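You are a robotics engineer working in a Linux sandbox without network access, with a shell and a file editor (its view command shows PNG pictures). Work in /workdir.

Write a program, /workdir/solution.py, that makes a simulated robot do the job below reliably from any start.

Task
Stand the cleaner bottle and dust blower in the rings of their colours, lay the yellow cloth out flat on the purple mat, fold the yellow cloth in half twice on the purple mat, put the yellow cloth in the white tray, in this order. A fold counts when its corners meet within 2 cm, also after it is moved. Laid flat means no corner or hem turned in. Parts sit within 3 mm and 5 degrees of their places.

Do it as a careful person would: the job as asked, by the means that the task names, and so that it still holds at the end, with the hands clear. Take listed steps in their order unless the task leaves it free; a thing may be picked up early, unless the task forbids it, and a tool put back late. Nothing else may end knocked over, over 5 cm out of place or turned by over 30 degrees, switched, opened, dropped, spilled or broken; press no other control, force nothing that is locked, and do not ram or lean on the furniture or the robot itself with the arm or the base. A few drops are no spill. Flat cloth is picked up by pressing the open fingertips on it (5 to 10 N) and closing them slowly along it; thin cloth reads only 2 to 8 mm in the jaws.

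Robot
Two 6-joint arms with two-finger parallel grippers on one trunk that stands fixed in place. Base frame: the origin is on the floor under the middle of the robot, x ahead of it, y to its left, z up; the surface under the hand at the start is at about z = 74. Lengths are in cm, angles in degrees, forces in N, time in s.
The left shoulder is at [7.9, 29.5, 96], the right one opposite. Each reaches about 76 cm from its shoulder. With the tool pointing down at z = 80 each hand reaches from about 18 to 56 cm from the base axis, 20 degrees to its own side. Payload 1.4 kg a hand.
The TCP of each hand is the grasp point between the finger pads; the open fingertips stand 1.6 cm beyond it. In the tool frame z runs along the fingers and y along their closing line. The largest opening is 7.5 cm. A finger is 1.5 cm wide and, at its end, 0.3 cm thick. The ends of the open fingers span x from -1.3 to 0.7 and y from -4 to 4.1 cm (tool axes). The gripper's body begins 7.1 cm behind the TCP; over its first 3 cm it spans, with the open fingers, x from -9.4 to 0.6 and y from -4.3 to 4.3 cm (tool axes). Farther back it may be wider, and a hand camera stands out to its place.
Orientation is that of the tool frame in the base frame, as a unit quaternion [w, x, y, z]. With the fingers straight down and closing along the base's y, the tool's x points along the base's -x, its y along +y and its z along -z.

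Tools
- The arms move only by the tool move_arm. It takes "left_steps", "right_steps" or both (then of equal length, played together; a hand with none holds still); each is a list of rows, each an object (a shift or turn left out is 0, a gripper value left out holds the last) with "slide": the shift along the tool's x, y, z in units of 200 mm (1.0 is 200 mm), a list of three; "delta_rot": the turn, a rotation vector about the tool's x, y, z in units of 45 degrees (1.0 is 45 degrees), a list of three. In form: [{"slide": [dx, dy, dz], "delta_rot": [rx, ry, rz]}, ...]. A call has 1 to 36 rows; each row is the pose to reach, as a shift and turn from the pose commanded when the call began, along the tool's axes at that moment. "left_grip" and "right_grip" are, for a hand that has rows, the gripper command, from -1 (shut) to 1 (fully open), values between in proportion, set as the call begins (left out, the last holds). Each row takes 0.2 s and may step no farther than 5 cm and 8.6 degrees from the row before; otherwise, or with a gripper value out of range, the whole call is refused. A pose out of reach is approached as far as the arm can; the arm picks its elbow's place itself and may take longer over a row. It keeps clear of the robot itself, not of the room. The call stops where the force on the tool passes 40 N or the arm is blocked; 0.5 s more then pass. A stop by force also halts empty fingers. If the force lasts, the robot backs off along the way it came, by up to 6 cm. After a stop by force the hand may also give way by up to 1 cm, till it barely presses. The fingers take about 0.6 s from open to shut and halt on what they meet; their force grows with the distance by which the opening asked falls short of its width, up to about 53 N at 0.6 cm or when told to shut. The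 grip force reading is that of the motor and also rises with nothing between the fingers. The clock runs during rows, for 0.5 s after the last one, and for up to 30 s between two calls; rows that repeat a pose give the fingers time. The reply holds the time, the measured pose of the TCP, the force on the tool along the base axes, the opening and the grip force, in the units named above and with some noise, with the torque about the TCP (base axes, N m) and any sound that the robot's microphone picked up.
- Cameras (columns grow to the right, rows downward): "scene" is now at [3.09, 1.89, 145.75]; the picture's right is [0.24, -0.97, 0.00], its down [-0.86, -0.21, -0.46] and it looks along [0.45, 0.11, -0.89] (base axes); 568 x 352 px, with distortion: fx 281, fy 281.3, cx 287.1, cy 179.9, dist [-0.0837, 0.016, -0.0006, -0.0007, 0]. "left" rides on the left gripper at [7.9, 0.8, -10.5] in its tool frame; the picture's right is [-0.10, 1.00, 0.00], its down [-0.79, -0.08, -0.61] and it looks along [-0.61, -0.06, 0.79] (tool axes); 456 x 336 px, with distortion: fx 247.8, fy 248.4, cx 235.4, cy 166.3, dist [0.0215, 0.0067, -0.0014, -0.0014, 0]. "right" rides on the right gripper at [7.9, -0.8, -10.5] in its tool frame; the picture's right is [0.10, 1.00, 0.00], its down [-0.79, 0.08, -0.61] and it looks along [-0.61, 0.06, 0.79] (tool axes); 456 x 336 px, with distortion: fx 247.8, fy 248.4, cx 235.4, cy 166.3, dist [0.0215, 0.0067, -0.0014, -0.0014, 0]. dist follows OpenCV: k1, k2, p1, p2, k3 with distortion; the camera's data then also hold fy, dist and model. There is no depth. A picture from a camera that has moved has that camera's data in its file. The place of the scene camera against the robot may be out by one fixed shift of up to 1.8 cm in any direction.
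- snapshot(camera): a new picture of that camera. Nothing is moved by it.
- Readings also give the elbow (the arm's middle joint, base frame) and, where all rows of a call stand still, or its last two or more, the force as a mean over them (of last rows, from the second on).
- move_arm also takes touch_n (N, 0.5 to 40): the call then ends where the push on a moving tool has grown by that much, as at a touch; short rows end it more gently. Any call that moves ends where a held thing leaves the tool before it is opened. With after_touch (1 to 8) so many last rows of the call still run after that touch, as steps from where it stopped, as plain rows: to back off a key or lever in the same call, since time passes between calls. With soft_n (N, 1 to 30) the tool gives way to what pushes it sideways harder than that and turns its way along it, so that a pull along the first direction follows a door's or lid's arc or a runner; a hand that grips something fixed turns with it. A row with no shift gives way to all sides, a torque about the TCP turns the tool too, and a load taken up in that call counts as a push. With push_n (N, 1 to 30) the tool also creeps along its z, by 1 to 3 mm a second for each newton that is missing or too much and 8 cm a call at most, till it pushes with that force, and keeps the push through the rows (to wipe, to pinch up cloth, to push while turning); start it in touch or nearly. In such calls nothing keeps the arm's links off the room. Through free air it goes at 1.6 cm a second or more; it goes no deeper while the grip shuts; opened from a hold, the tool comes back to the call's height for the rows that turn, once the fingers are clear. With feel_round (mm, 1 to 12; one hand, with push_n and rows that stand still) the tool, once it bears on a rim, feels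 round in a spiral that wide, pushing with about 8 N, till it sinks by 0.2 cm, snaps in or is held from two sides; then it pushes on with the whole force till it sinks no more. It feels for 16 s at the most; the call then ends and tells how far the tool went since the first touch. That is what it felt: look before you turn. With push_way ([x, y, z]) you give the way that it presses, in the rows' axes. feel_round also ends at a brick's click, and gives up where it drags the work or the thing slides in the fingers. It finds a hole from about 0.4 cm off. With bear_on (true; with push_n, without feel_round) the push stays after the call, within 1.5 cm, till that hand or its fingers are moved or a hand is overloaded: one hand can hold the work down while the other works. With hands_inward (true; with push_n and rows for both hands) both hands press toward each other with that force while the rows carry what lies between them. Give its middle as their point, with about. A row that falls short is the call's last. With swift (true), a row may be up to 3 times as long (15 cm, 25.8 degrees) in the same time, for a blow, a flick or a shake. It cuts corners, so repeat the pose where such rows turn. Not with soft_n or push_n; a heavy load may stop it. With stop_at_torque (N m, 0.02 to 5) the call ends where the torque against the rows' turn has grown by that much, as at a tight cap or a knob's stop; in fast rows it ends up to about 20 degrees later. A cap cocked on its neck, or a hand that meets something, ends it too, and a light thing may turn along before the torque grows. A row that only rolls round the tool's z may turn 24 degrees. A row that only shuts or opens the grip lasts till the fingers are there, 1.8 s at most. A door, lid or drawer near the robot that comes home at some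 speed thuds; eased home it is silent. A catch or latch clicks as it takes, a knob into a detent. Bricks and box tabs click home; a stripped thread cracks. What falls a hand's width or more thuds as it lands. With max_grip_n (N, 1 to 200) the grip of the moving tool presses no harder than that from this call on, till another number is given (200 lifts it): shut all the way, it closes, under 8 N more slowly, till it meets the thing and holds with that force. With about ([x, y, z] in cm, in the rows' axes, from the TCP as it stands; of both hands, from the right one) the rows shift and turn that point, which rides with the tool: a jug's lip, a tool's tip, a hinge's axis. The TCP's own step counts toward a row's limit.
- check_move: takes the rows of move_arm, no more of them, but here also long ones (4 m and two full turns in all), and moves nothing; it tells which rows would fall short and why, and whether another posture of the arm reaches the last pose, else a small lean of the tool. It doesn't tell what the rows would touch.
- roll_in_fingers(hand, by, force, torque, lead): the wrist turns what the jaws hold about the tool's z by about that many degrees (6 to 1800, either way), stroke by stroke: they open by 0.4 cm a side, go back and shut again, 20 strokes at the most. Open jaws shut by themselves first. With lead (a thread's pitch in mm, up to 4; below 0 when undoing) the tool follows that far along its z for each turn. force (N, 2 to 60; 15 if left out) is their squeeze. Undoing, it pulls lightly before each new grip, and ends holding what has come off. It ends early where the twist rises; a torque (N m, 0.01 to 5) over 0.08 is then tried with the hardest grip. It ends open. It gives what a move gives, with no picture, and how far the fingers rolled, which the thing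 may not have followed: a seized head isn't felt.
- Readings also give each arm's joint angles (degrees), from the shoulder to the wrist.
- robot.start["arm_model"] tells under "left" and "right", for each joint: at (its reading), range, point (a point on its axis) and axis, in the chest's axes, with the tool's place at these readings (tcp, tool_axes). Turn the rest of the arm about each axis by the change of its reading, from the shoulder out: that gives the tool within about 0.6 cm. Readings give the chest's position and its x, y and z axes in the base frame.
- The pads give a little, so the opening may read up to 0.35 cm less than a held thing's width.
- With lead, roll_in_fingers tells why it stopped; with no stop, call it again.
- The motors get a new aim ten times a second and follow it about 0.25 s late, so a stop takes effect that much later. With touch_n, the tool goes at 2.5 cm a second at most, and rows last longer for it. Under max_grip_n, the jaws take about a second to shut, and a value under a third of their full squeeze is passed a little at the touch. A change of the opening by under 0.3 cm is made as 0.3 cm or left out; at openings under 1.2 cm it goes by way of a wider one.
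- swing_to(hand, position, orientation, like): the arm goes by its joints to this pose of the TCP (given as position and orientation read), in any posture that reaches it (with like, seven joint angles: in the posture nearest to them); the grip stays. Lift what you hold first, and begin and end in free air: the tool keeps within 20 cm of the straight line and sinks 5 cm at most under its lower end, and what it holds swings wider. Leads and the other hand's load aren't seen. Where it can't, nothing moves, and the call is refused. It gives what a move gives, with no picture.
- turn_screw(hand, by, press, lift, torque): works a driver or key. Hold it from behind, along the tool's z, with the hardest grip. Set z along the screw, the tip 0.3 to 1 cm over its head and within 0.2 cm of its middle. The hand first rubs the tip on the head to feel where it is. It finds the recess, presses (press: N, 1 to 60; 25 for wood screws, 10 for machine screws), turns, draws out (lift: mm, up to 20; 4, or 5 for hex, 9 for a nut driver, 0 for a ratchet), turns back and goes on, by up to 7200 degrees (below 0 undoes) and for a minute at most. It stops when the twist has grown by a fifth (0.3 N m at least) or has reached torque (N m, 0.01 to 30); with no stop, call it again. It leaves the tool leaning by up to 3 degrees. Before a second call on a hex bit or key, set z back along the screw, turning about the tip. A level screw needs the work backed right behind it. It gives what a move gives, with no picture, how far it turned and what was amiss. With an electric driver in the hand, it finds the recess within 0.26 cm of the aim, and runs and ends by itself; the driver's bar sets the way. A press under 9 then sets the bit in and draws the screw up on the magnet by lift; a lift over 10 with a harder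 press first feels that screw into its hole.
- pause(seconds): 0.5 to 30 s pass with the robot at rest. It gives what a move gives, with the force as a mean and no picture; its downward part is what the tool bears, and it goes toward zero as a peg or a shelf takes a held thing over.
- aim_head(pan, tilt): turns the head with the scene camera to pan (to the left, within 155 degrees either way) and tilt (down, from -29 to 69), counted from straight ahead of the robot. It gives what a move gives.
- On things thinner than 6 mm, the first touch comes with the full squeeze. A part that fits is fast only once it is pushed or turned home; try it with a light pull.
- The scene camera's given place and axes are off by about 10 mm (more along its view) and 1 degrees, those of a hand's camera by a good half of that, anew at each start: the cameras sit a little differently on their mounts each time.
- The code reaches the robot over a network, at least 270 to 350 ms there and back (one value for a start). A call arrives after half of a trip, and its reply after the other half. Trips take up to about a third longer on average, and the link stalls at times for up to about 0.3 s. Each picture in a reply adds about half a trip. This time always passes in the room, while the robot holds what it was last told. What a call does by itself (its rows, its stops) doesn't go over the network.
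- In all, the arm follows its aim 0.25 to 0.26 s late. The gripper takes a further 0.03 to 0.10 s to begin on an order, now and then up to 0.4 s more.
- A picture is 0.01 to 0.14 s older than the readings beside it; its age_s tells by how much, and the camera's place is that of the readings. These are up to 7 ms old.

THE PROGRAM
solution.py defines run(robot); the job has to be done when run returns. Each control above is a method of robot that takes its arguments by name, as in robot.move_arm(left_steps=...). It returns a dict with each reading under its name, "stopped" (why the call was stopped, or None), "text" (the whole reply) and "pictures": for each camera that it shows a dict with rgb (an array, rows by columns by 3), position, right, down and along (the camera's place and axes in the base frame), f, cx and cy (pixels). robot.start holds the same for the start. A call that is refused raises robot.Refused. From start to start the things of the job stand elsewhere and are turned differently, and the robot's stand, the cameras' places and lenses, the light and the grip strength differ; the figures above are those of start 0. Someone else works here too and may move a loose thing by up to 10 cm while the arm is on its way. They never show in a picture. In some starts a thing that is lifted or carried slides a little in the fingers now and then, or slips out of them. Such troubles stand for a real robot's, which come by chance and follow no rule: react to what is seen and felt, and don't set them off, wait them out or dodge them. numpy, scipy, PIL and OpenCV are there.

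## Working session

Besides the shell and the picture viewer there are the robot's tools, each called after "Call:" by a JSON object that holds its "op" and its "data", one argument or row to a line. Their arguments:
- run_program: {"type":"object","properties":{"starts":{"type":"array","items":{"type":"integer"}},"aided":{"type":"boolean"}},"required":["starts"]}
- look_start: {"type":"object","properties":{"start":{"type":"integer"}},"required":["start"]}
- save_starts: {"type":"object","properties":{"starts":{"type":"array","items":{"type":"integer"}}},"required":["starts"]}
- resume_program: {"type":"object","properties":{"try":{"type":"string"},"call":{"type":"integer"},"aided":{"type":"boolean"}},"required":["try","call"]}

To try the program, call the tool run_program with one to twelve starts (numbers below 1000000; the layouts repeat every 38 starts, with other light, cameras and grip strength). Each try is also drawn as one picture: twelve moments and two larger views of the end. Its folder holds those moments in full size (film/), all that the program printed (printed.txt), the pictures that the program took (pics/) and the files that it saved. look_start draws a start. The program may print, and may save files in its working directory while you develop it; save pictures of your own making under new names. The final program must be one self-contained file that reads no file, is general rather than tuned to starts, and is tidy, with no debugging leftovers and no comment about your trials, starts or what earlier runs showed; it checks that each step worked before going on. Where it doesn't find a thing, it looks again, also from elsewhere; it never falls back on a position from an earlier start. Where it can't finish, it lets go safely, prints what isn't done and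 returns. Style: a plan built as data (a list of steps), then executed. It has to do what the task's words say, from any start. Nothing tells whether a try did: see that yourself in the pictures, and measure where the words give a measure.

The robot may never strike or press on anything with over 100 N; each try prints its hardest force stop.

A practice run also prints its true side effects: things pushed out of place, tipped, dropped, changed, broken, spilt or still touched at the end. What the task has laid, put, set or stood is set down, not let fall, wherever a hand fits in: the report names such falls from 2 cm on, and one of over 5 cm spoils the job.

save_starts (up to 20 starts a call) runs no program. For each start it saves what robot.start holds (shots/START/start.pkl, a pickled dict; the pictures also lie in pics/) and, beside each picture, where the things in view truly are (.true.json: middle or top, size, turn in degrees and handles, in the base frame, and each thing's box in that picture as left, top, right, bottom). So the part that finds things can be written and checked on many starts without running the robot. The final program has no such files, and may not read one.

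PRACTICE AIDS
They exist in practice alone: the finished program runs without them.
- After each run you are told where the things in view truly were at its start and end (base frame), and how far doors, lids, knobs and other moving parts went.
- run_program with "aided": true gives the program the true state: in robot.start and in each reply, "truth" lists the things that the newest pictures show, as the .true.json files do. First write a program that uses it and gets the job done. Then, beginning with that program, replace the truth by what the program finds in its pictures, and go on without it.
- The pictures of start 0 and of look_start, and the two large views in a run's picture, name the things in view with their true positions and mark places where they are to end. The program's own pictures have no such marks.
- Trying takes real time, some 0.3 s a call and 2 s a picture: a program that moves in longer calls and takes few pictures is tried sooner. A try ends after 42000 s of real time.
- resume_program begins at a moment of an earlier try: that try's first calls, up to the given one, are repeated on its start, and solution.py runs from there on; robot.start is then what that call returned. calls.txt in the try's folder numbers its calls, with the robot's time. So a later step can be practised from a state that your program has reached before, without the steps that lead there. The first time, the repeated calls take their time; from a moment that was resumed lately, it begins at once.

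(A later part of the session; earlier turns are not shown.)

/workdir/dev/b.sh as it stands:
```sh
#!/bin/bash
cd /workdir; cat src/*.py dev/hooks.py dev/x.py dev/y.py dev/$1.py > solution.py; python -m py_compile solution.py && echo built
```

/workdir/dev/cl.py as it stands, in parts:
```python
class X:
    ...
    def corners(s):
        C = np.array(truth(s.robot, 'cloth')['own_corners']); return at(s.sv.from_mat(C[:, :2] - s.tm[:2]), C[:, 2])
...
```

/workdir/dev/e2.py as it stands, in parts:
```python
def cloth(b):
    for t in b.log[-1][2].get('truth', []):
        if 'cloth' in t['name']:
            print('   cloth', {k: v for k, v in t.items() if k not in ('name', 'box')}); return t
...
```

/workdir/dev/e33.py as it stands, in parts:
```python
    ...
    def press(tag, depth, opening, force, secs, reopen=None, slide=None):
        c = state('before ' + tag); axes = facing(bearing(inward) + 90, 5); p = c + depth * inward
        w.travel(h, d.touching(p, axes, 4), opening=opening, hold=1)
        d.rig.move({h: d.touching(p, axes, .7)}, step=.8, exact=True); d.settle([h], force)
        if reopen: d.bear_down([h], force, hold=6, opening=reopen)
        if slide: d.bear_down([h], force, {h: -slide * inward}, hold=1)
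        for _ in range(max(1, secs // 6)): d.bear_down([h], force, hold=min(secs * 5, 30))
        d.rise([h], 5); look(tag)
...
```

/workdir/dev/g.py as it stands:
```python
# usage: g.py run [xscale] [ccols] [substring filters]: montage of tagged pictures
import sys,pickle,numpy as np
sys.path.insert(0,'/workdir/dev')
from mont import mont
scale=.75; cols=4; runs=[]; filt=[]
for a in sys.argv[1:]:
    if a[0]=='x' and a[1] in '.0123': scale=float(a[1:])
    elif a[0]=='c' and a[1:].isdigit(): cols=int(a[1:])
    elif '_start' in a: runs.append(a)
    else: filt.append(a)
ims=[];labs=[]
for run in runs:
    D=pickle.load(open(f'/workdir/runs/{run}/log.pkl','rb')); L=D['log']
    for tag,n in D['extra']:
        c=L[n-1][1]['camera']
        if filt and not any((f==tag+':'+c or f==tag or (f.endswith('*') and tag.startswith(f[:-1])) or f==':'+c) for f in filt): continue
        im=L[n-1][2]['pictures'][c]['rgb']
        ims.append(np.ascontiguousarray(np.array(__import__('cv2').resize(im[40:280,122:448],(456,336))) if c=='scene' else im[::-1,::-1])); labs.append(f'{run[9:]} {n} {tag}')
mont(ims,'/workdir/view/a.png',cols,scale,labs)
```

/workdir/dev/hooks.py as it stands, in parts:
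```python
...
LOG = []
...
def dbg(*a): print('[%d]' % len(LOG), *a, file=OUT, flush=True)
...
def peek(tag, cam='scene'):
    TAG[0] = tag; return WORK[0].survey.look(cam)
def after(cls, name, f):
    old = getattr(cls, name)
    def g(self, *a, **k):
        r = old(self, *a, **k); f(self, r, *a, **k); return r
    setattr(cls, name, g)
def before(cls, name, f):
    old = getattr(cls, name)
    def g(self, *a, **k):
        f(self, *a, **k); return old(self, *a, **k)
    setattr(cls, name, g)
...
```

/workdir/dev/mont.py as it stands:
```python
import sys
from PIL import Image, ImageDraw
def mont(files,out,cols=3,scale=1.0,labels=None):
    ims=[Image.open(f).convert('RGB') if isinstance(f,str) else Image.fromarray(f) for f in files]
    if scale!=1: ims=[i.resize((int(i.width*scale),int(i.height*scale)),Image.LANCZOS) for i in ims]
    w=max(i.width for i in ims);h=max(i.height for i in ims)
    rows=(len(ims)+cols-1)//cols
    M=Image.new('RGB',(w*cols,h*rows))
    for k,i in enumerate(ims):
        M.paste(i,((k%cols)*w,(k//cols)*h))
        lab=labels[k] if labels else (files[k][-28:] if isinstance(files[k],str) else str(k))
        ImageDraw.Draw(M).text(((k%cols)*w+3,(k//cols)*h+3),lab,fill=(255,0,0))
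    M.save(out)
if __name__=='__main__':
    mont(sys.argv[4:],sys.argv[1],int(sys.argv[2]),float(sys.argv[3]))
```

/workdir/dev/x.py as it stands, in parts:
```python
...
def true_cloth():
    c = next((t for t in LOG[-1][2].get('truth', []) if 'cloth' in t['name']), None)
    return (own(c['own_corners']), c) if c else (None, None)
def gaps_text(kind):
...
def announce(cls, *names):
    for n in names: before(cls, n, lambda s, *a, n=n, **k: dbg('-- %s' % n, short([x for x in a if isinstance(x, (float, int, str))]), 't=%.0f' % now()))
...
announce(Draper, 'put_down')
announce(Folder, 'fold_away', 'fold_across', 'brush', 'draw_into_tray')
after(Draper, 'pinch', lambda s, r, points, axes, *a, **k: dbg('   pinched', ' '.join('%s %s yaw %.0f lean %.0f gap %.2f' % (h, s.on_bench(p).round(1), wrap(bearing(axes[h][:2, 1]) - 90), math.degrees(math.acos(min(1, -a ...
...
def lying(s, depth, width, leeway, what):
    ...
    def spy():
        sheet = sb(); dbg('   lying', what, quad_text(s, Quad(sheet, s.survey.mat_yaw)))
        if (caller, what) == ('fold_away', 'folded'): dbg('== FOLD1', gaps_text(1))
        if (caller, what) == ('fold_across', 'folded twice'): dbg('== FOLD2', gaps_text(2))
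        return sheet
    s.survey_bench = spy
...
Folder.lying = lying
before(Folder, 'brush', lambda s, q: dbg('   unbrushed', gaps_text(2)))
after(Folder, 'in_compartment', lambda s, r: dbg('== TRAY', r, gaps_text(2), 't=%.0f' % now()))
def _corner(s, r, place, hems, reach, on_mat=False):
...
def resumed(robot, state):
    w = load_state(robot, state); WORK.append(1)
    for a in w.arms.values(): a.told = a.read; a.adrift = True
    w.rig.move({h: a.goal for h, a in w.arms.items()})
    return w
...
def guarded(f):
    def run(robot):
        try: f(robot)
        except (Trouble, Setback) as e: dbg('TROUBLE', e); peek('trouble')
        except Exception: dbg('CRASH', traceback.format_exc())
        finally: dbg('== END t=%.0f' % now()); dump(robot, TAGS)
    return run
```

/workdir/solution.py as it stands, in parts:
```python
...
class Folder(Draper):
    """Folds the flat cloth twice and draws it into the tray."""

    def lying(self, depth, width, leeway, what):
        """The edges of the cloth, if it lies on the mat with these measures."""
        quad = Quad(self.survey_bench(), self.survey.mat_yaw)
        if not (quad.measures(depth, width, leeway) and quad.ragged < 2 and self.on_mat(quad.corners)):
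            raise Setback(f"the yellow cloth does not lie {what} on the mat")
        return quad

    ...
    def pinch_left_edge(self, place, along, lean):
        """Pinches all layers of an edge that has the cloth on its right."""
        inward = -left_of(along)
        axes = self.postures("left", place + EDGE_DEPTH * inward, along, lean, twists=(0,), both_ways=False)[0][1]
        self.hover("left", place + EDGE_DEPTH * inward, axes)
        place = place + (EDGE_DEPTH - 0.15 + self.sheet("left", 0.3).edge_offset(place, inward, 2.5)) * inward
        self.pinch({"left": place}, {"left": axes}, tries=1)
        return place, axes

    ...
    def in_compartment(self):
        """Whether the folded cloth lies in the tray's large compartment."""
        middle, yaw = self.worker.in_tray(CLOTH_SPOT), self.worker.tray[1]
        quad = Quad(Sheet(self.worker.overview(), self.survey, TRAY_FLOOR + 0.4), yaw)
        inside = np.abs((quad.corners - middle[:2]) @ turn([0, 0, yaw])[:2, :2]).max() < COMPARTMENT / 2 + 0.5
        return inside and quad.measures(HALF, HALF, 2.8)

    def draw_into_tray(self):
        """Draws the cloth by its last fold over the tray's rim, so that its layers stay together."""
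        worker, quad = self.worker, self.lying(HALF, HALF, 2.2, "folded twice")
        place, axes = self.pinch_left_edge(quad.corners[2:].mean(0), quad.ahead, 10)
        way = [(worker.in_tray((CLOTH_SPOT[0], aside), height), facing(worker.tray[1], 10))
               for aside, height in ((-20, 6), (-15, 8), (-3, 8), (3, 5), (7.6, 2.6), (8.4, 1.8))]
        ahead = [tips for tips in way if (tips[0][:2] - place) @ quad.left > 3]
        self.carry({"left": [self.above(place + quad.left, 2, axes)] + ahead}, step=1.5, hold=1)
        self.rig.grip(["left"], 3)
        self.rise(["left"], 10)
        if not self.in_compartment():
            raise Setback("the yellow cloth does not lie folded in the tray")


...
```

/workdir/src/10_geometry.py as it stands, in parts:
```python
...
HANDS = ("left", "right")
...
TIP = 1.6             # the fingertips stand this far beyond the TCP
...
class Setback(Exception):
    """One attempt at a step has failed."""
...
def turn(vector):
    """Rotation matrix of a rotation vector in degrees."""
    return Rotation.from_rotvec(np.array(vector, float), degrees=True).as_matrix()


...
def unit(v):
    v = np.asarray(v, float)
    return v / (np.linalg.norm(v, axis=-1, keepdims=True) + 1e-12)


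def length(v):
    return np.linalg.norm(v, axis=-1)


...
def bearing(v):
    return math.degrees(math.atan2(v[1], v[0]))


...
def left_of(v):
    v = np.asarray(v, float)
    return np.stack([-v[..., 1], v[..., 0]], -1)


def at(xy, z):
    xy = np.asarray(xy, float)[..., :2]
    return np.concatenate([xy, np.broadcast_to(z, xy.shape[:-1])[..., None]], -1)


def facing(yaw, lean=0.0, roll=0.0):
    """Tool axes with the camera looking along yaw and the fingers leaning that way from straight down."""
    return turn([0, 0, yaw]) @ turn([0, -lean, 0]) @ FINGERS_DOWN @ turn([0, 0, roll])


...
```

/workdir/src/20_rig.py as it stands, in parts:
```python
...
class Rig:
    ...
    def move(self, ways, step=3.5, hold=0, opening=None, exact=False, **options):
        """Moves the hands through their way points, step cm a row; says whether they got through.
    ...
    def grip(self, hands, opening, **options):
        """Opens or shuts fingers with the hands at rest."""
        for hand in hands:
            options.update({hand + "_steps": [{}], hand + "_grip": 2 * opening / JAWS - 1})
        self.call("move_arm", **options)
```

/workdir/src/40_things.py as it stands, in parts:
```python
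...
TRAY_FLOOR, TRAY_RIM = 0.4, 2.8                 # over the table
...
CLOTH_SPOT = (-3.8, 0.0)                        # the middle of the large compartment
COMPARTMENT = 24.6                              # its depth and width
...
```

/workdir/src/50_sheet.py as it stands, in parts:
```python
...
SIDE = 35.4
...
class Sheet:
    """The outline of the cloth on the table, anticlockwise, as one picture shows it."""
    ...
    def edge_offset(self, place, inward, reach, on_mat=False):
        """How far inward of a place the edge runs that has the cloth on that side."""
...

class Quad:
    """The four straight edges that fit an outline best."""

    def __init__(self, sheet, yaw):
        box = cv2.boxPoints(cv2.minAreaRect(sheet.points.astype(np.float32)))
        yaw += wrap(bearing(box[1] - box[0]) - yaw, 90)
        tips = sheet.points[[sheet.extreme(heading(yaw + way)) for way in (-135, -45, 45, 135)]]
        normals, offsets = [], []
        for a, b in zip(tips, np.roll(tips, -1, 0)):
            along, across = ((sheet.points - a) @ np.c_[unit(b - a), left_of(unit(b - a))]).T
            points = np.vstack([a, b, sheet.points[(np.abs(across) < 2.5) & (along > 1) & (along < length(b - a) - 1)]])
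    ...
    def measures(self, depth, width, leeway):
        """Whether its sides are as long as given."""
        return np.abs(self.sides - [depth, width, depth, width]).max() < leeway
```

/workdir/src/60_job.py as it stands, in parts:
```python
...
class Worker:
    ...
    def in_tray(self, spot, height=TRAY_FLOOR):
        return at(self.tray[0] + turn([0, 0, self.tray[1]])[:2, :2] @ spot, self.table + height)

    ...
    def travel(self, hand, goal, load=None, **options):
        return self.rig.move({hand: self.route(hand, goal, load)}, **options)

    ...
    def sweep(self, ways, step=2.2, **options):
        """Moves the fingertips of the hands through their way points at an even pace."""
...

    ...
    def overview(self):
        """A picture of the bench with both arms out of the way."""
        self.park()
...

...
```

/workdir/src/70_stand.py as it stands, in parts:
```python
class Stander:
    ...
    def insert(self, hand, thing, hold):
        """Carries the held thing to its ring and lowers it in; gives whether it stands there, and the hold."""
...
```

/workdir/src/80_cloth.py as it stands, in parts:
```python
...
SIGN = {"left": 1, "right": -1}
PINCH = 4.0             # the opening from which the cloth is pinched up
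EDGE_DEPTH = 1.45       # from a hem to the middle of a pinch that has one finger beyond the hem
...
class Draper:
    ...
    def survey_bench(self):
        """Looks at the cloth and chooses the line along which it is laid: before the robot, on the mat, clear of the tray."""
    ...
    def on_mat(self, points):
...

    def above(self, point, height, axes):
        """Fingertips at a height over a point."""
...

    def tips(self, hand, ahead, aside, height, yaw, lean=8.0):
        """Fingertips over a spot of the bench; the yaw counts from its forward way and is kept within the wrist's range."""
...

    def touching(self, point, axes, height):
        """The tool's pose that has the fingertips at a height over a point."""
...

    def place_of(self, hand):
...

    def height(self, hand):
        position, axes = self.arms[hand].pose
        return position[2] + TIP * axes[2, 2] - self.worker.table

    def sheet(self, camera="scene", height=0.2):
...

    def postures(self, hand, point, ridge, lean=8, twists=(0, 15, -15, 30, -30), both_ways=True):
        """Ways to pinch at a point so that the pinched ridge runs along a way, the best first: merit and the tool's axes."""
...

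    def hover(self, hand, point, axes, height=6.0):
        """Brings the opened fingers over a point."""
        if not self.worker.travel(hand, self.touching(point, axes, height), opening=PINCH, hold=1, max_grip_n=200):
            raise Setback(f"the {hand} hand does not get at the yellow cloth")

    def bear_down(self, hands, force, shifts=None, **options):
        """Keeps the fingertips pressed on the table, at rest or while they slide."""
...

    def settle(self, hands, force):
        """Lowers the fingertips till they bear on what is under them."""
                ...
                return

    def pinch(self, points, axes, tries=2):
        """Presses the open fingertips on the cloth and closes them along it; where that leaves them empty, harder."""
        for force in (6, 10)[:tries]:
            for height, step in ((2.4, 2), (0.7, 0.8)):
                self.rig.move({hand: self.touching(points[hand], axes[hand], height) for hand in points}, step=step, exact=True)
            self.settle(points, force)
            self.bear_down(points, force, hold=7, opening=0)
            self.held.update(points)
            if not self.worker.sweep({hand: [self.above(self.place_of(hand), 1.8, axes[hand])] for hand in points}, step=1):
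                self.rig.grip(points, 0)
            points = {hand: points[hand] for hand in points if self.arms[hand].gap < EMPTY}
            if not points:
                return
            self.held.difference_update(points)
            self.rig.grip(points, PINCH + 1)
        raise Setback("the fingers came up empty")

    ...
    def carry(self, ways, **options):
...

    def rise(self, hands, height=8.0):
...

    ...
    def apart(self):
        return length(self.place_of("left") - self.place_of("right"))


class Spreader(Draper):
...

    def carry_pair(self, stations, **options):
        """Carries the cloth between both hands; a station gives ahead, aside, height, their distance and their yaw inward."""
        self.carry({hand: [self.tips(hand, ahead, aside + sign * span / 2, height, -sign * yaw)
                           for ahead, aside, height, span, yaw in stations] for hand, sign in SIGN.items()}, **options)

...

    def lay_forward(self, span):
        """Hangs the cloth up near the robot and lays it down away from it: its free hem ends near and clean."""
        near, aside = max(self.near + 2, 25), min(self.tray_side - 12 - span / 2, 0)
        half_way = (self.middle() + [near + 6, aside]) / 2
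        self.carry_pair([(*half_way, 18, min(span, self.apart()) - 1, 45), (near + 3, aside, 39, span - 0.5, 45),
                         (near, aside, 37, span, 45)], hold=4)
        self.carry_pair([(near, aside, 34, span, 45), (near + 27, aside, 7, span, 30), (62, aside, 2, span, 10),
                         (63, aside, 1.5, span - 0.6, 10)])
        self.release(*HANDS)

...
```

View /workdir/view/a.png

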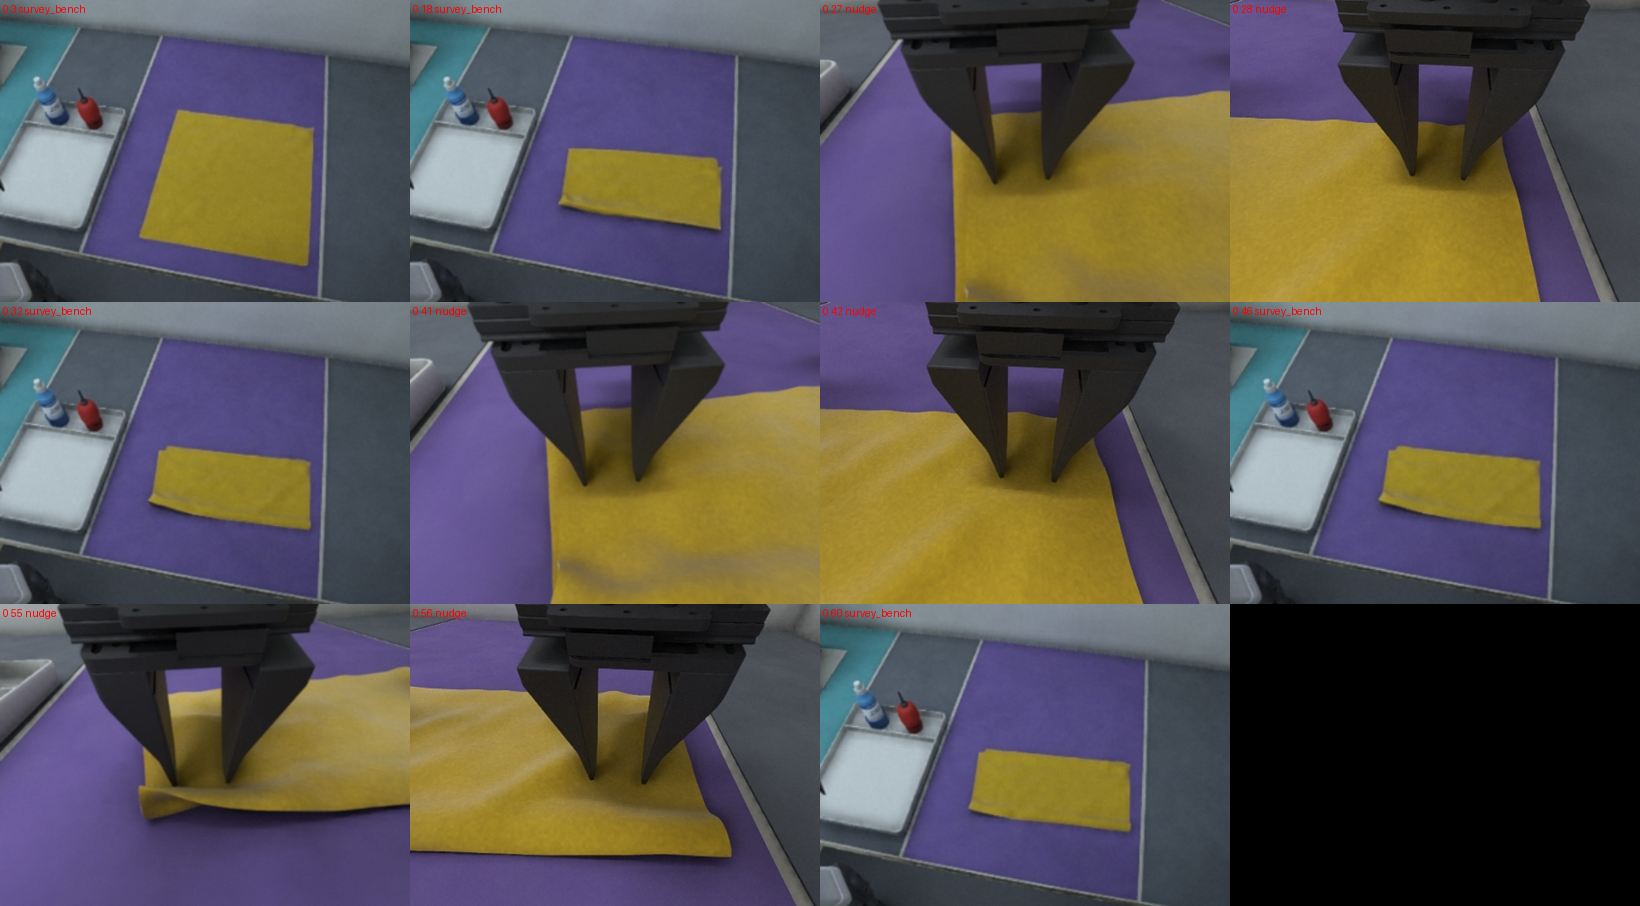

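```bash
cd /workdir && mkdir -p old/v2 && cp src/*.py old/v2/ && python - <<'EOF'
s=open('src/50_sheet.py').read()
s=s.replace('''

class Quad:''','''
    def foremost_corner(self, place, way, side):
        """The corner, near a place, of the layer that stands out farthest along a way."""
        along, aside = ((self.borders[:, :2] - place) @ np.c_[way, side]).T
        near = (np.abs(along) < 5) & (aside > -7) & (aside < 4)
        end, flank = near & (self.borders[:, 2:4] @ way < -0.8), near & (self.borders[:, 2:4] @ side < -0.6)
        if end.sum() >= 6:
            end &= along > np.percentile(along[end], 85) - 0.7
            end &= aside > aside[end].max() - 3.5
            flank &= np.abs(along - np.median(along[end]) + 0.7) < 0.6
        if end.sum() < 6 or not flank.any():
            raise Setback("a corner of the yellow cloth is not where it should be")
        return place + np.median(along[end]) * way + np.median(aside[flank]) * side


class Quad:''')
open('src/50_sheet.py','w').write(s)
s=open('src/80_cloth.py').read()
s=s.replace('''    def height(self, hand):
        position, axes = self.arms[hand].pose
        return position[2] + TIP * axes[2, 2] - self.worker.table
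''','''    def fingertips(self, hand):
        position, axes = self.arms[hand].pose
        return position + TIP * axes[:, 2]

    def height(self, hand):
        return self.fingertips(hand)[2] - self.worker.table
''')
s=s.replace('''    def pinch(self, points, axes, tries=2):
        """Presses the open fingertips on the cloth and closes them along it; where that leaves them empty, harder."""
        for force in (6, 10)[:tries]:
            for height, step in ((2.4, 2), (0.7, 0.8)):
                self.rig.move({hand: self.touching(points[hand], axes[hand], height) for hand in points}, step=step, exact=True)
            self.settle(points, force)
''','''    def press(self, points, axes, force, stack=0.0):
        """Sets the fingertips down on the cloth."""
        for height, step in ((2.4, 2), (0.7, 0.8)):
            self.rig.move({hand: self.touching(points[hand], axes[hand], stack + height) for hand in points}, step=step, exact=True)
        self.settle(points, force)

    def slide(self, goals, leeway=0.3):
        """Slides the pressed fingertips to their goals, and the top layer of the cloth with them."""
        lags = dict.fromkeys(goals, 0.9)
        for _ in range(4):
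            shifts = {hand: goal - self.fingertips(hand)[:2] for hand, goal in goals.items()}
            shifts = {hand: shift for hand, shift in shifts.items() if length(shift) > leeway}
            if not shifts:
                return
            self.bear_down(shifts, 3, {hand: shift + lags[hand] * unit(shift) for hand, shift in shifts.items()}, hold=1)
            for hand, shift in shifts.items():
                lags[hand] = np.clip(lags[hand] + 0.7 * (goals[hand] - self.fingertips(hand)[:2]) @ unit(shift), 0.4, 2)

    def pinch(self, points, axes, tries=2):
        """Presses the open fingertips on the cloth and closes them along it; where that leaves them empty, harder."""
        for force in (7, 10)[:tries]:
            self.press(points, axes, force)
''')
s=s.replace('''    def hover(self, hand, point, axes, height=6.0):
        """Brings the opened fingers over a point."""
        if not self.worker.travel(hand, self.touching(point, axes, height), opening=PINCH, hold=1, max_grip_n=200):''','''    def hover(self, hand, point, axes, height=6.0, opening=PINCH):
        """Brings the opened fingers over a point."""
        if not self.worker.travel(hand, self.touching(point, axes, height), opening=opening, hold=1, max_grip_n=200):''')
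open('src/80_cloth.py','w').write(s)
EOF
cat > src/85_fold.py <<'EOF'


HALF = SIDE / 2 - 0.3       # the width of a folded half


class Folder(Draper):
    """Folds the flat cloth twice and draws it into the tray."""

    def lying(self, depth, width, leeway, what):
        """The edges of the cloth, if it lies on the mat with these measures."""
        quad = Quad(self.survey_bench(), self.survey.mat_yaw)
        if not (quad.measures(depth, width, leeway) and quad.ragged < leeway + 0.3 and self.on_mat(quad.corners)):
            raise Setback(f"the yellow cloth does not lie {what} on the mat")
        return quad

    def match(self, corners, way, sides, level):
        """Slides the upper half of a fold out and back to see the corners of both halves, then onto the lower one's."""
        points = {hand: corner - 5 * way - 4.5 * sides[hand] for hand, corner in corners.items()}
        axes = {hand: self.postures(hand, points[hand], -sides[hand], twists=(0,), both_ways=False)[0][1] for hand in corners}
        for hand in corners:
            self.hover(hand, points[hand], axes[hand], 4 + level, opening=2)
        self.press(points, axes, 3, level)
        seen = {hand: [] for hand in corners}

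        def look(hand):
            guess = seen[hand][-1][1] if seen[hand] else corners[hand]
            seen[hand].append((self.fingertips(hand)[:2], self.sheet(hand, level).foremost_corner(guess, way, sides[hand])))

        def went(hand, first, last):
            """How far the fingers and the foremost edge have moved between two looks."""
            return np.subtract(seen[hand][last], seen[hand][first]) @ way

        for hand in corners:
            look(hand)
        for step in (2.0, 1.5, 1.5, 1.5):
            short = [hand for hand in corners if went(hand, 0, -1)[1] < 1.3]
            self.slide({hand: self.fingertips(hand)[:2] + step * way for hand in short}, 0.7)
            for hand in short:
                look(hand)
        upper = {hand: len(seen[hand]) - 1 for hand in corners}
        for step in (3.5, 1.5, 1.5, 1.5):
            long = [hand for hand in corners if np.diff(went(hand, upper[hand], -1))[0] < 1.1]
            self.slide({hand: self.fingertips(hand)[:2] - step * way for hand in long}, 0.7)
            for hand in long:
                look(hand)
        goals = {}
        for hand in corners:
            (finger, corner), lower = seen[hand][upper[hand]], seen[hand][-1][1]
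            goals[hand] = finger + (lower - corner)
        self.slide(goals)
        self.rise(list(corners), 5)
        return seen, upper

    def fold_away(self):
        """Lifts the cloth by its middle line and lays it down away from the robot, its free hems trailing."""
        quad = self.lying(SIDE, SIDE, 1.6, "flat")
        points = {"left": quad.corners[2:].mean(0) - 1.5 * quad.left, "right": quad.corners[:2].mean(0) + 1.5 * quad.left}
        points = {hand: point - 0.4 * quad.ahead * -1 for hand, point in points.items()}
        axes = {hand: facing(bearing(-sign * quad.left), 8) for hand, sign in SIGN.items()}
        for hand in HANDS:
            self.hover(hand, points[hand], axes[hand], 4)
        self.pinch(points, axes)
        span, (ahead, aside), end = self.apart(), self.middle(), 50
        self.carry_pair([(ahead, aside, 10, span, 90), ((ahead + end - 22) / 2, 0, 20.5, span + 0.2, 90),
                         (end - 24, 0, 20.5, span + 0.2, 90)], step=2, hold=2)
        self.carry_pair([(end - 22, 0, 17, span + 0.2, 90), (end - 9, 0, 5, span + 0.2, 90), (end - 1, 0, 2, span + 0.2, 90),
                         (end, 0, 1.5, span, 90)], step=1.6, hold=1)
        self.rig.grip(HANDS, 3)
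        self.rise(HANDS)
        quad = self.lying(HALF, SIDE, 3.5, "folded")
        self.match({"left": quad.corners[3], "right": quad.corners[0]}, -quad.ahead, {"left": quad.left, "right": -quad.left}, 0.3)
        self.lying(HALF, SIDE, 1.7, "folded")

    def fold_across(self):
        """Raises a ridge across the strip from its folded edge, lifts the strip by it and lays it down toward the tray."""
        quad = self.lying(HALF, SIDE, 1.7, "folded")
        spine, axes = quad.corners[1:3].mean(0), facing(bearing(quad.ahead), 8)
        inward = unit(quad.corners[[0, 3]].mean(0) - spine)
        self.hover("left", spine + 1.2 * inward, axes, 4)
        self.pinch({"left": spine + 1.2 * inward}, {"left": axes})
        self.carry({"left": [self.above(spine + far * inward, height, axes) for far, height in ((1.2, 8), (1.2, 5))]}, step=1.5)
        self.rig.grip(["left"], 4.5)
        self.rise(["left"], 5)
        middle = spine + 8.2 * inward
        self.hover("left", middle, axes, 9, opening=5)
        self.pinch({"left": middle}, {"left": axes}, tries=1)
        end = middle + 7 * quad.left

        def station(short, height, roll):
            return self.above(end - short * quad.left, height, turn(at(quad.ahead, 0) * roll) @ axes)

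        self.carry({"left": [station(7, 10, 0), station(13.5, 20, 0), station(22, 20, 0)]}, step=2, hold=2)
        self.carry({"left": [station(20, 15.5, -12), station(9, 5, -35), station(1, 2, -35), station(0, 1.2, -35)]}, step=1.6, hold=1)
        self.rig.grip(["left"], 3)
        self.held.clear()
        self.worker.sweep({"left": [station(-4, 4, -35), station(-6, 10, 0)]})
        quad = self.lying(HALF, HALF, 3.5, "folded twice")
        self.match({"left": quad.corners[0]}, -quad.left, {"left": -quad.ahead}, 0.7)
        self.lying(HALF, HALF, 2.2, "folded twice")

    def in_compartment(self):
        """Whether the folded cloth lies in the tray's large compartment."""
        middle, yaw = self.worker.in_tray(CLOTH_SPOT), self.worker.tray[1]
        quad = Quad(Sheet(self.worker.overview(), self.survey, TRAY_FLOOR + 0.4), yaw)
        inside = np.abs((quad.corners - middle[:2]) @ turn([0, 0, yaw])[:2, :2]).max() < COMPARTMENT / 2 + 0.5
        return inside and quad.measures(HALF, HALF, 2.8)

    def pinch_left_edge(self, place, along, lean):
        """Pinches all layers of an edge that has the cloth on its right."""
        inward = -left_of(along)
        axes = self.postures("left", place + EDGE_DEPTH * inward, along, lean, twists=(0,), both_ways=False)[0][1]
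        self.hover("left", place + EDGE_DEPTH * inward, axes)
        place = place + (EDGE_DEPTH - 0.15 + self.sheet("left", 0.3).edge_offset(place, inward, 2.5)) * inward
        self.pinch({"left": place}, {"left": axes}, tries=1)
        return place, axes

    def draw_into_tray(self):
        """Draws the cloth by its last fold over the tray's rim, so that its layers stay together."""
        worker, quad = self.worker, self.lying(HALF, HALF, 2.2, "folded twice")
        place, axes = self.pinch_left_edge(quad.corners[2:].mean(0), quad.ahead, 10)
        way = [(worker.in_tray((CLOTH_SPOT[0], aside), height), facing(worker.tray[1], 10))
               for aside, height in ((-20, 6), (-15, 8), (-3, 8), (3, 5), (7.6, 2.6), (8.4, 1.8))]
        ahead = [tips for tips in way if (tips[0][:2] - place) @ quad.left > 3]
        self.carry({"left": [self.above(place + quad.left, 2, axes)] + ahead}, step=1.5, hold=1)
        self.rig.grip(["left"], 3)
        self.rise(["left"], 10)
        if not self.in_compartment():
            raise Setback("the yellow cloth does not lie folded in the tray")
EOF
python - <<'EOF'
s=open('/workdir/dev/x.py').read()
s=s.replace("announce(Folder, 'fold_away', 'fold_across', 'brush', 'draw_into_tray')","announce(Folder, 'fold_away', 'fold_across', 'draw_into_tray')")
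s=s.replace("before(Folder, 'brush', lambda s, q: dbg('   unbrushed', gaps_text(2)))\n","")
s=s.replace("""        if (caller, what) == ('fold_away', 'folded'): dbg('== FOLD1', gaps_text(1))
        if (caller, what) == ('fold_across', 'folded twice'): dbg('== FOLD2', gaps_text(2))
""","""        if (caller, what) == ('fold_away', 'folded'): dbg('== FOLD1' if leeway < 3 else '== rough1', gaps_text(1))
        if (caller, what) == ('fold_across', 'folded twice'): dbg('== FOLD2' if leeway < 3 else '== rough2', gaps_text(2))
""")
s+='''
def _fore(s, r, place, way, side):
    C, c = true_cloth(); cam = LOG[-1][1].get('camera')
    if C is not None:
        near = C[length(C[:, :2] - r) < 9]; near = near[np.argsort(-near[:, 2])]; F = np.c_[way, side]; a = WORK[0].arms[cam].pose
        dbg('   fore', cam, 'finger', ((a[0] + TIP * a[1][:, 2])[:2] @ F).round(2), 'seen', (r @ F).round(2), 'true', ' '.join('(%.1f %.1f %.1f)' % (*(p[:2] @ F), p[2]) for p in near))
after(Sheet, 'foremost_corner', _fore)
'''
open('/workdir/dev/x.py','w').write(s)
EOF
cat > dev/e44.py <<'EOF'
after(Draper, 'carry', lambda s, r, *a, **k: peek('carry'))
after(Draper, 'hover', lambda s, r, h, *a, **k: peek('hover', h) if k.get('opening') == 5 else 0)
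after(Draper, 'slide', lambda s, r, goals, *a, **k: goals and dbg('   slid', {h: (s.fingertips(h)[:2] - g).round(2) for h, g in goals.items()}))
def go(robot):
    w = resumed(robot, '018_start0/stood'); d = Folder(w)
    d.fold_away(); d.fold_across(); d.draw_into_tray()
run = guarded(go)
EOF
dev/b.sh e44
```

```text
built
```

Call:
{"op": "resume_program", "data": {
  "try": "025_start0",
  "call": 169,
  "aided": true
}}

```text
start 0: the program ran to its end; ended at 380 s after 11 calls; force stops 0; side effects: clean cloth is still touched; picture: runs/071_start0/film.png
truly, at the start (base frame, cm): blue screen cleaner bottle middle [42.9, 16.1, 81.2], turned -69.0 degrees; red dust blower middle [60.9, 7.5, 80.4], turned 2.0 degrees; yellow cloth middle [43.9, -23.8, 75.8], its own corners [[37.6, -19.3, 74.1], [36.0, -30.8, 74.1], [51.3, -24.1, 74.1], [43.5, -15.6, 74.5]], 25% lying open; purple mat top [54.6, 8.6, 74.0], turned -90.0 degrees; white tray top [36.8, 46.9, 74.4], turned -90.0 degrees; white tray middle [40.6, 46.9, 75.8], turned -90.0 degrees
truly, at the end (base frame, cm): red dust blower middle [53.1, 42.1, 80.8], turned 39.0 degrees; yellow cloth middle [43.1, 4.0, 74.4], its own corners [[27.1, 22.0, 74.1], [59.2, 21.3, 74.2], [58.1, -14.3, 74.3], [28.1, -13.7, 74.6]], 89% lying open; purple mat top [54.6, 8.6, 74.0], turned -90.0 degrees; white tray middle [40.6, 46.9, 75.8], turned -90.0 degrees
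```

```bash
cd /workdir && R=$(ls runs | tail -1); echo $R; grep -v "  <" runs/$R/dbg.txt | cut -c1-200; python dev/g.py $R x.6 c7
```

```text
071_start0
[1] -- fold_away () t=354
[3]    lying flat sides [35.8 35.3 35.4 36. ] ragged 0.5 blunt 0.4 mid [42.3  0.2] yaw 1
[11]    pinched left [42.5 16.5] yaw -90 lean 8 gap 0.28 right [ 42.9 -16.1] yaw 90 lean 8 gap 0.28
[11] CRASH Traceback (most recent call last):
  File "solution.py", line 2020, in run
    try: f(robot)
         ~^^^^^^^
  File "solution.py", line 2172, in go
    d.fold_away(); d.fold_across(); d.draw_into_tray()
    ~~~~~~~~~~~^^
  File "solution.py", line 1940, in g
    f(self, *a, **k); return old(self, *a, **k)
                             ~~~^^^^^^^^^^^^^^^
  File "solution.py", line 1759, in fold_away
    span, (ahead, aside), end = self.apart(), self.middle(), 50
                                              ^^^^^^^^^^^
AttributeError: 'Folder' object has no attribute 'middle'

[11] == END t=380
```

View /workdir/view/a.png

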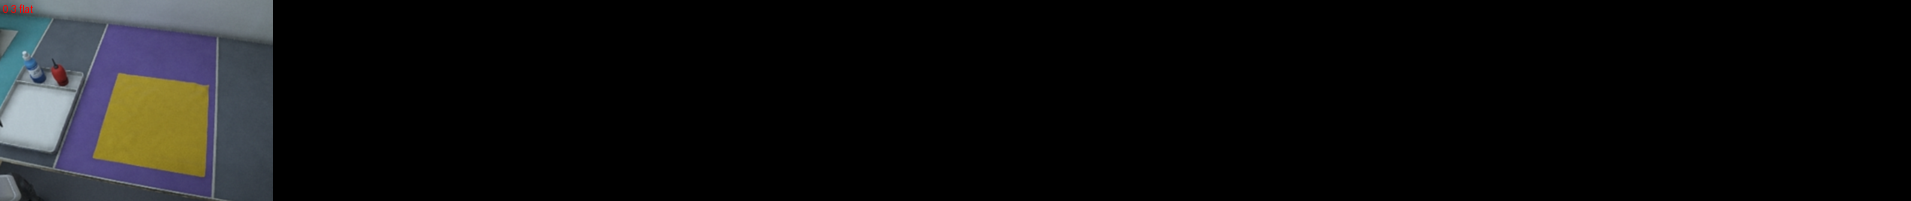

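```bash
cd /workdir && python - <<'EOF'
s=open('src/80_cloth.py').read()
a=s.index('    def carry_pair(self'); b=s.index('    def lay_forward(self')
blk=s[a:b]; s=s[:a]+s[b:]
s=s.replace('''        return length(self.place_of("left") - self.place_of("right"))

''','''        return length(self.place_of("left") - self.place_of("right"))

'''+blk)
open('src/80_cloth.py','w').write(s)
EOF
dev/b.sh e44; python -m pyflakes solution.py 2>/dev/null | head
```

```text
built
```

Call:
{"op": "resume_program", "data": {
  "try": "025_start0",
  "call": 169,
  "aided": true
}}

```text
start 0: the program ran to its end; ended at 467 s after 61 calls; force stops 0; side effects: none; picture: runs/072_start0/film.png
truly, at the start (base frame, cm): blue screen cleaner bottle middle [42.9, 16.1, 81.2], turned -69.0 degrees; red dust blower middle [60.9, 7.5, 80.4], turned 2.0 degrees; yellow cloth middle [43.9, -23.8, 75.8], its own corners [[37.6, -19.3, 74.1], [36.0, -30.8, 74.1], [51.3, -24.1, 74.1], [43.5, -15.6, 74.5]], 25% lying open; purple mat top [54.6, 8.6, 74.0], turned -90.0 degrees; white tray top [36.8, 46.9, 74.4], turned -90.0 degrees; white tray middle [40.6, 46.9, 75.8], turned -90.0 degrees
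truly, at the end (base frame, cm): blue screen cleaner bottle middle [53.0, 51.9, 81.6], turned -22.0 degrees; red dust blower middle [53.1, 42.1, 80.8], turned 39.0 degrees; yellow cloth middle [44.7, 3.2, 74.5], its own corners [[40.0, 21.9, 74.4], [39.8, 21.0, 74.1], [35.2, -14.2, 74.2], [35.0, -13.2, 74.9]], 45% lying open; purple mat top [54.6, 8.6, 74.0], turned -90.0 degrees; white tray top [36.8, 46.9, 74.4], turned -90.0 degrees; white tray middle [40.6, 46.9, 75.8], turned -90.0 degrees
```

```bash
cd /workdir && R=$(ls runs | tail -1); echo $R; grep -v "  <" runs/$R/dbg.txt | cut -c1-200; python dev/g.py $R x.6 c7
```

```text
072_start0
[1] -- fold_away () t=354
[3]    lying flat sides [35.8 35.3 35.4 36. ] ragged 0.5 blunt 0.4 mid [42.3  0.2] yaw 1
[11]    pinched left [42.5 16.5] yaw -90 lean 8 gap 0.26 right [ 42.9 -16.1] yaw 90 lean 8 gap 0.28
[19]    lying folded sides [18.2 35.6 18.3 36.6] ragged 0.9 blunt 1.4 mid [42.6 -0.5] yaw 1
[19] == rough1 max 1.70  L 1.04 (0.3 1.0 0.0) R 1.70 (-1.2 1.1 0.5)
[27]    fore left finger [-38.52  16.7 ] seen [-34.29  20.82] true (-34.3 21.4 0.4) (-33.9 20.4 0.1)
[28]    fore right finger [-38.57  10.9 ] seen [-33.51  14.13] true (-33.9 14.2 0.8) (-35.1 15.4 0.2)
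[32]    slid {'left': array([ 0.94, -0.29]), 'right': array([ 0.21, -0.08])}
[33]    fore left finger [-37.46  16.41] seen [-32.85  20.18] true (-33.2 20.9 0.8) (-34.2 20.0 0.1)
[34]    fore right finger [-36.78  10.98] seen [-31.74  14.24] true (-34.3 15.1 0.6) (-31.9 14.1 0.5)
[37]    slid {'left': array([ 0.16, -0.03]), 'right': array([-0.2 ,  0.01])}
[38]    fore left finger [-41.12  16.37] seen [-36.69  20.49] true (-37.5 21.0 0.7) (-36.8 20.1 0.1)
[39]    fore right finger [-40.08  10.97] seen [-33.6   14.82] true (-35.7 14.2 1.0) (-34.0 14.9 0.4)
[43]    slid {'left': array([-0.84,  0.  ])}
[44]    fore left finger [-41.78  16.38] seen [-37.41  20.57] true (-38.2 21.2 0.7) (-37.7 20.5 0.1)
[48]    slid {'left': array([-0.79,  0.31])}
[49]    fore left finger [-42.49  16.7 ] seen [-38.07  20.82] true (-38.8 21.3 0.7) (-38.3 20.5 0.1)
[53]    slid {'left': array([-0.82,  0.23])}
[54]    fore left finger [-43.18  16.94] seen [-38.74  21.1 ] true (-39.4 21.6 0.6) (-39.0 20.6 0.1)
[57]    slid {'left': array([-0.15,  0.22]), 'right': array([-0.11, -0.03])}
[60]    lying folded sides [18.8 35.1 13.8 36.8] ragged 1.0 blunt 1.4 mid [44.  -0.8] yaw -5
[60] == FOLD1 max 1.24  L 0.97 (0.2 0.9 0.3) R 1.24 (-0.2 1.0 0.7)
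[60]   !! SETBACK the yellow cloth does not lie folded on the mat lying<lying<fold_away<g
[60] TROUBLE the yellow cloth does not lie folded on the mat
[61] == END t=466
```

View /workdir/view/a.png

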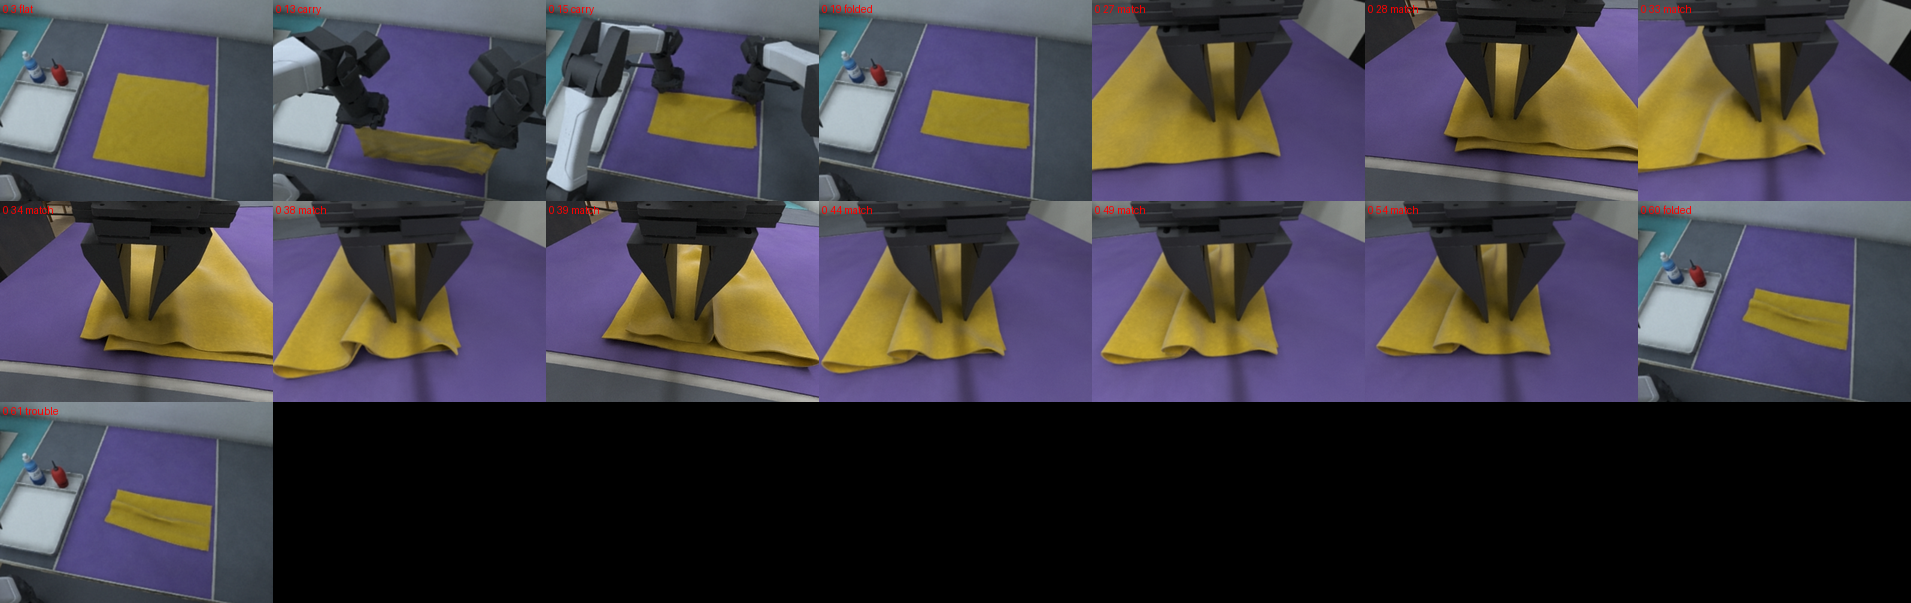

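```bash
cd /workdir && cat > dev/f.py <<'EOF'
import sys,pickle,numpy as np
L=pickle.load(open(f'/workdir/runs/{sys.argv[1]}/log.pkl','rb'))['log']
for i,l in list(enumerate(L,1))[int(sys.argv[2])-1:int(sys.argv[3])]:
    r=l[2]
    if l[0]=='move_arm': print(i,'push' if 'push_n' in l[1] else '    ',r.get('t'),*[(h[0],l[1][h+'_steps'],r.get(h+'_position'),r.get(h+'_ft_force')) for h in ('left','right') if h+'_steps' in l[1]])
EOF
python dev/f.py 072_start0 22 47; echo; python dev/f.py 070_start0 21 29;  python dev/f.py 070_start0 49 57; python - <<'EOF'
import pickle
L=pickle.load(open('/workdir/runs/072_start0/log.pkl','rb'))['log']
print({k:v for k,v in L[29][2].items() if k not in('pictures','truth')})
EOF
```

```text
22      410.4 ('l', 1, [38.89, 17.2, 78.36], [-0.4, 0.6, 2.9]) ('r', 1, [40.25, -9.45, 78.89], [0.4, -0.4, 1.9])
23      411.9 ('l', 3, [38.75, 17.19, 76.47], [-1.7, 1.1, 0.6]) ('r', 3, [40.26, -9.39, 77.12], [-0.1, -0.8, 1.1])
24 push 413.5 ('l', 4, [38.82, 17.19, 76.14], [-1.4, 0.8, 1.6]) ('r', 4, [40.24, -9.35, 76.67], [-0.2, -0.1, 2.4])
25 push 415.2 ('l', 4, [38.83, 17.2, 75.83], [-1.8, 0.7, 4.0]) ('r', 4, [40.25, -9.36, 76.21], [0.2, 0.3, 1.9])
26 push 416.9 ('l', 4, [38.83, 17.2, 75.81], [-2.4, 1.6, 5.7]) ('r', 4, [40.25, -9.36, 76.12], [-0.4, -0.3, 4.6])
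29 push 419.8 ('l', 5, [37.64, 16.93, 75.91], [4.6, 0.6, 6.8]) ('r', 5, [39.0, -9.11, 76.26], [4.9, 0.4, 6.2])
30 push 421.6 ('l', 5, [34.95, 17.41, 75.83], [4.2, -0.1, 4.1]) ('r', 5, [36.71, -9.35, 76.31], [3.0, 1.0, 6.0])
31 push 423.3 ('l', 4, [35.4, 17.56, 75.79], [-4.9, 0.4, 6.4]) ('r', 4, [37.19, -9.61, 76.17], [0.1, 2.2, 6.6])
32 push 425.2 ('l', 5, [37.81, 16.88, 75.85], [-2.7, 1.4, 2.4]) ('r', 5, [38.49, -9.45, 76.12], [-3.5, -1.8, 5.2])
35 push 428.6 ('l', 7, [42.29, 16.79, 75.84], [-3.4, 1.0, 2.1]) ('r', 7, [43.26, -9.38, 76.16], [-4.2, -1.3, 2.9])
36 push 430.2 ('l', 4, [42.04, 16.63, 75.83], [3.5, -1.5, 5.1]) ('r', 4, [42.84, -9.11, 76.21], [3.3, 1.8, 6.0])
37 push 431.8 ('l', 4, [41.35, 16.96, 75.87], [3.5, -2.2, 6.5]) ('r', 4, [41.69, -9.49, 76.29], [4.6, 1.7, 5.0])
40 push 434.4 ('l', 4, [41.89, 17.2, 75.81], [-3.8, -1.2, 6.4])
41 push 436.3 ('l', 5, [44.15, 17.05, 75.82], [-3.9, 1.6, 4.7])
42 push 437.9 ('l', 4, [43.76, 16.8, 75.86], [3.8, -0.7, 7.1])
43 push 439.6 ('l', 4, [42.02, 16.95, 75.89], [5.2, -1.1, 3.9])
45 push 441.7 ('l', 4, [42.55, 17.22, 75.78], [-3.8, 0.1, 5.8])
46 push 443.5 ('l', 5, [44.9, 16.81, 75.83], [-4.9, 0.1, 5.2])
47 push 445.2 ('l', 4, [44.53, 16.63, 75.84], [2.9, -1.4, 6.6])

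21      395.3 ('l', 3, [41.39, 18.3, 76.83], [1.8, -0.6, -0.2]) ('r', 3, [44.64, -7.68, 77.54], [0.3, -0.2, 1.2])
22 push 396.9 ('l', 4, [41.38, 18.28, 76.32], [-0.4, 0.8, 1.4]) ('r', 4, [44.6, -7.72, 76.86], [0.7, -0.4, 1.0])
23 push 398.6 ('l', 4, [41.36, 18.31, 75.87], [-0.2, -0.5, 2.6]) ('r', 4, [44.63, -7.68, 76.22], [-1.1, -1.3, 2.2])
24 push 400.2 ('l', 4, [41.32, 18.29, 75.82], [1.6, 0.8, 6.9]) ('r', 4, [44.62, -7.68, 76.12], [0.8, -0.1, 6.1])
26 push 402.8 ('l', 6, [43.28, 18.59, 75.8], [-4.1, 1.1, 4.6]) ('r', 6, [46.71, -7.74, 76.09], [-5.4, -1.2, 5.7])
29      405.1 ('l', 3, [44.11, 18.27, 80.34], [-0.5, 0.1, -0.4]) ('r', 3, [47.37, -7.55, 80.65], [0.5, 1.1, -1.5])
49      436.3 ('l', 3, [36.63, 18.33, 76.68], [-0.9, 0.3, 1.7]) ('r', 3, [39.29, -7.13, 77.54], [1.0, 0.4, 0.6])
50 push 437.9 ('l', 4, [36.61, 18.32, 76.22], [-0.6, 0.1, 1.4]) ('r', 4, [39.29, -7.11, 76.88], [0.2, 0.0, 0.8])
51 push 439.6 ('l', 4, [36.53, 18.35, 75.85], [0.5, 1.2, 4.3]) ('r', 4, [39.29, -7.17, 76.2], [-0.1, 0.3, 1.5])
52 push 441.2 ('l', 4, [36.57, 18.38, 75.8], [0.1, -0.3, 7.2]) ('r', 4, [39.22, -7.14, 76.09], [0.3, 0.0, 6.2])
54 push 443.5 ('l', 5, [36.02, 18.19, 75.81], [4.1, 0.5, 7.2]) ('r', 5, [38.76, -6.96, 76.19], [4.3, 0.9, 8.0])
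57      446.0 ('l', 3, [34.8, 18.42, 80.49], [0.7, 0.0, -1.5]) ('r', 3, [37.57, -7.32, 80.68], [0.8, 1.0, -1.5])
{'stopped': None, 't': 421.6, 'left_position': [34.95, 17.41, 75.83], 'left_orientation': [0.081, 0.713, 0.696, -0.028], 'left_ft_force': [4.2, -0.1, 4.1], 'left_ft_torque': [0.07, -0.06, -0.02], 'left_finger_gap': 1.98, 'left_finger_force': 0.1, 'left_joint angles': [27.4, 26.8, 0.0, 127.0, 18.3, 84.0, -63.5], 'left_elbow': [18.31, 23.61, 119.61], 'right_position': [36.71, -9.35, 76.31], 'right_orientation': [-0.112, 0.745, -0.657, -0.025], 'right_ft_force': [3.0, 1.0, 6.0], 'right_ft_torque': [-0.09, 0.08, 0.01], 'right_finger_gap': 1.92, 'right_finger_force': 0.1, 'right_joint angles': [37.4, 32.3, 0.0, 116.3, 19.3, 84.8, -59.3], 'right_elbow': [18.8, -20.18, 118.3], "left joints allow a turn about the tool's z of": [50.0, -190.0], "right joints allow a turn about the tool's z of": [180.0, -60.0], 'chest position': [0.01, 0.0, 96.01], 'chest axes': [[1.0, 0.0, 0.0], [0.0, 1.0, 0.0], [0.0, 0.0, 1.0]], 'head pan, tilt': [11.3, 60.1]}
```

```bash
cd /workdir && cat > dev/v.py <<'EOF'
# usage: v.py [xscale] [ccols] run:call ...
import sys,pickle,numpy as np
sys.path.insert(0,'/workdir/dev')
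from mont import mont
scale=1;cols=3;ims=[];labs=[];C={}
for a in sys.argv[1:]:
    if a[0]=='x': scale=float(a[1:])
    elif a[0]=='c': cols=int(a[1:])
    else:
        run,ns=a.split(':'); run=run if '_' in run else run+'_start0'
        L=C.setdefault(run,pickle.load(open(f'/workdir/runs/{run}/log.pkl','rb'))['log'])
        for n in ns.split(','):
            l=L[int(n)-1]; c=l[1]['camera']; im=l[2]['pictures'][c]['rgb']
            ims.append(np.ascontiguousarray(np.array(__import__('cv2').resize(im[70:250,170:414],(456,336),interpolation=2)) if c=='scene' else im[::-1,::-1])); labs.append(f'{run} {n}')
mont(ims,'/workdir/view/a.png',cols,scale,labs)
EOF
python dev/v.py x1.3 c3 072:19,28,39 069:45,57,28
```

```text
(no output)
```

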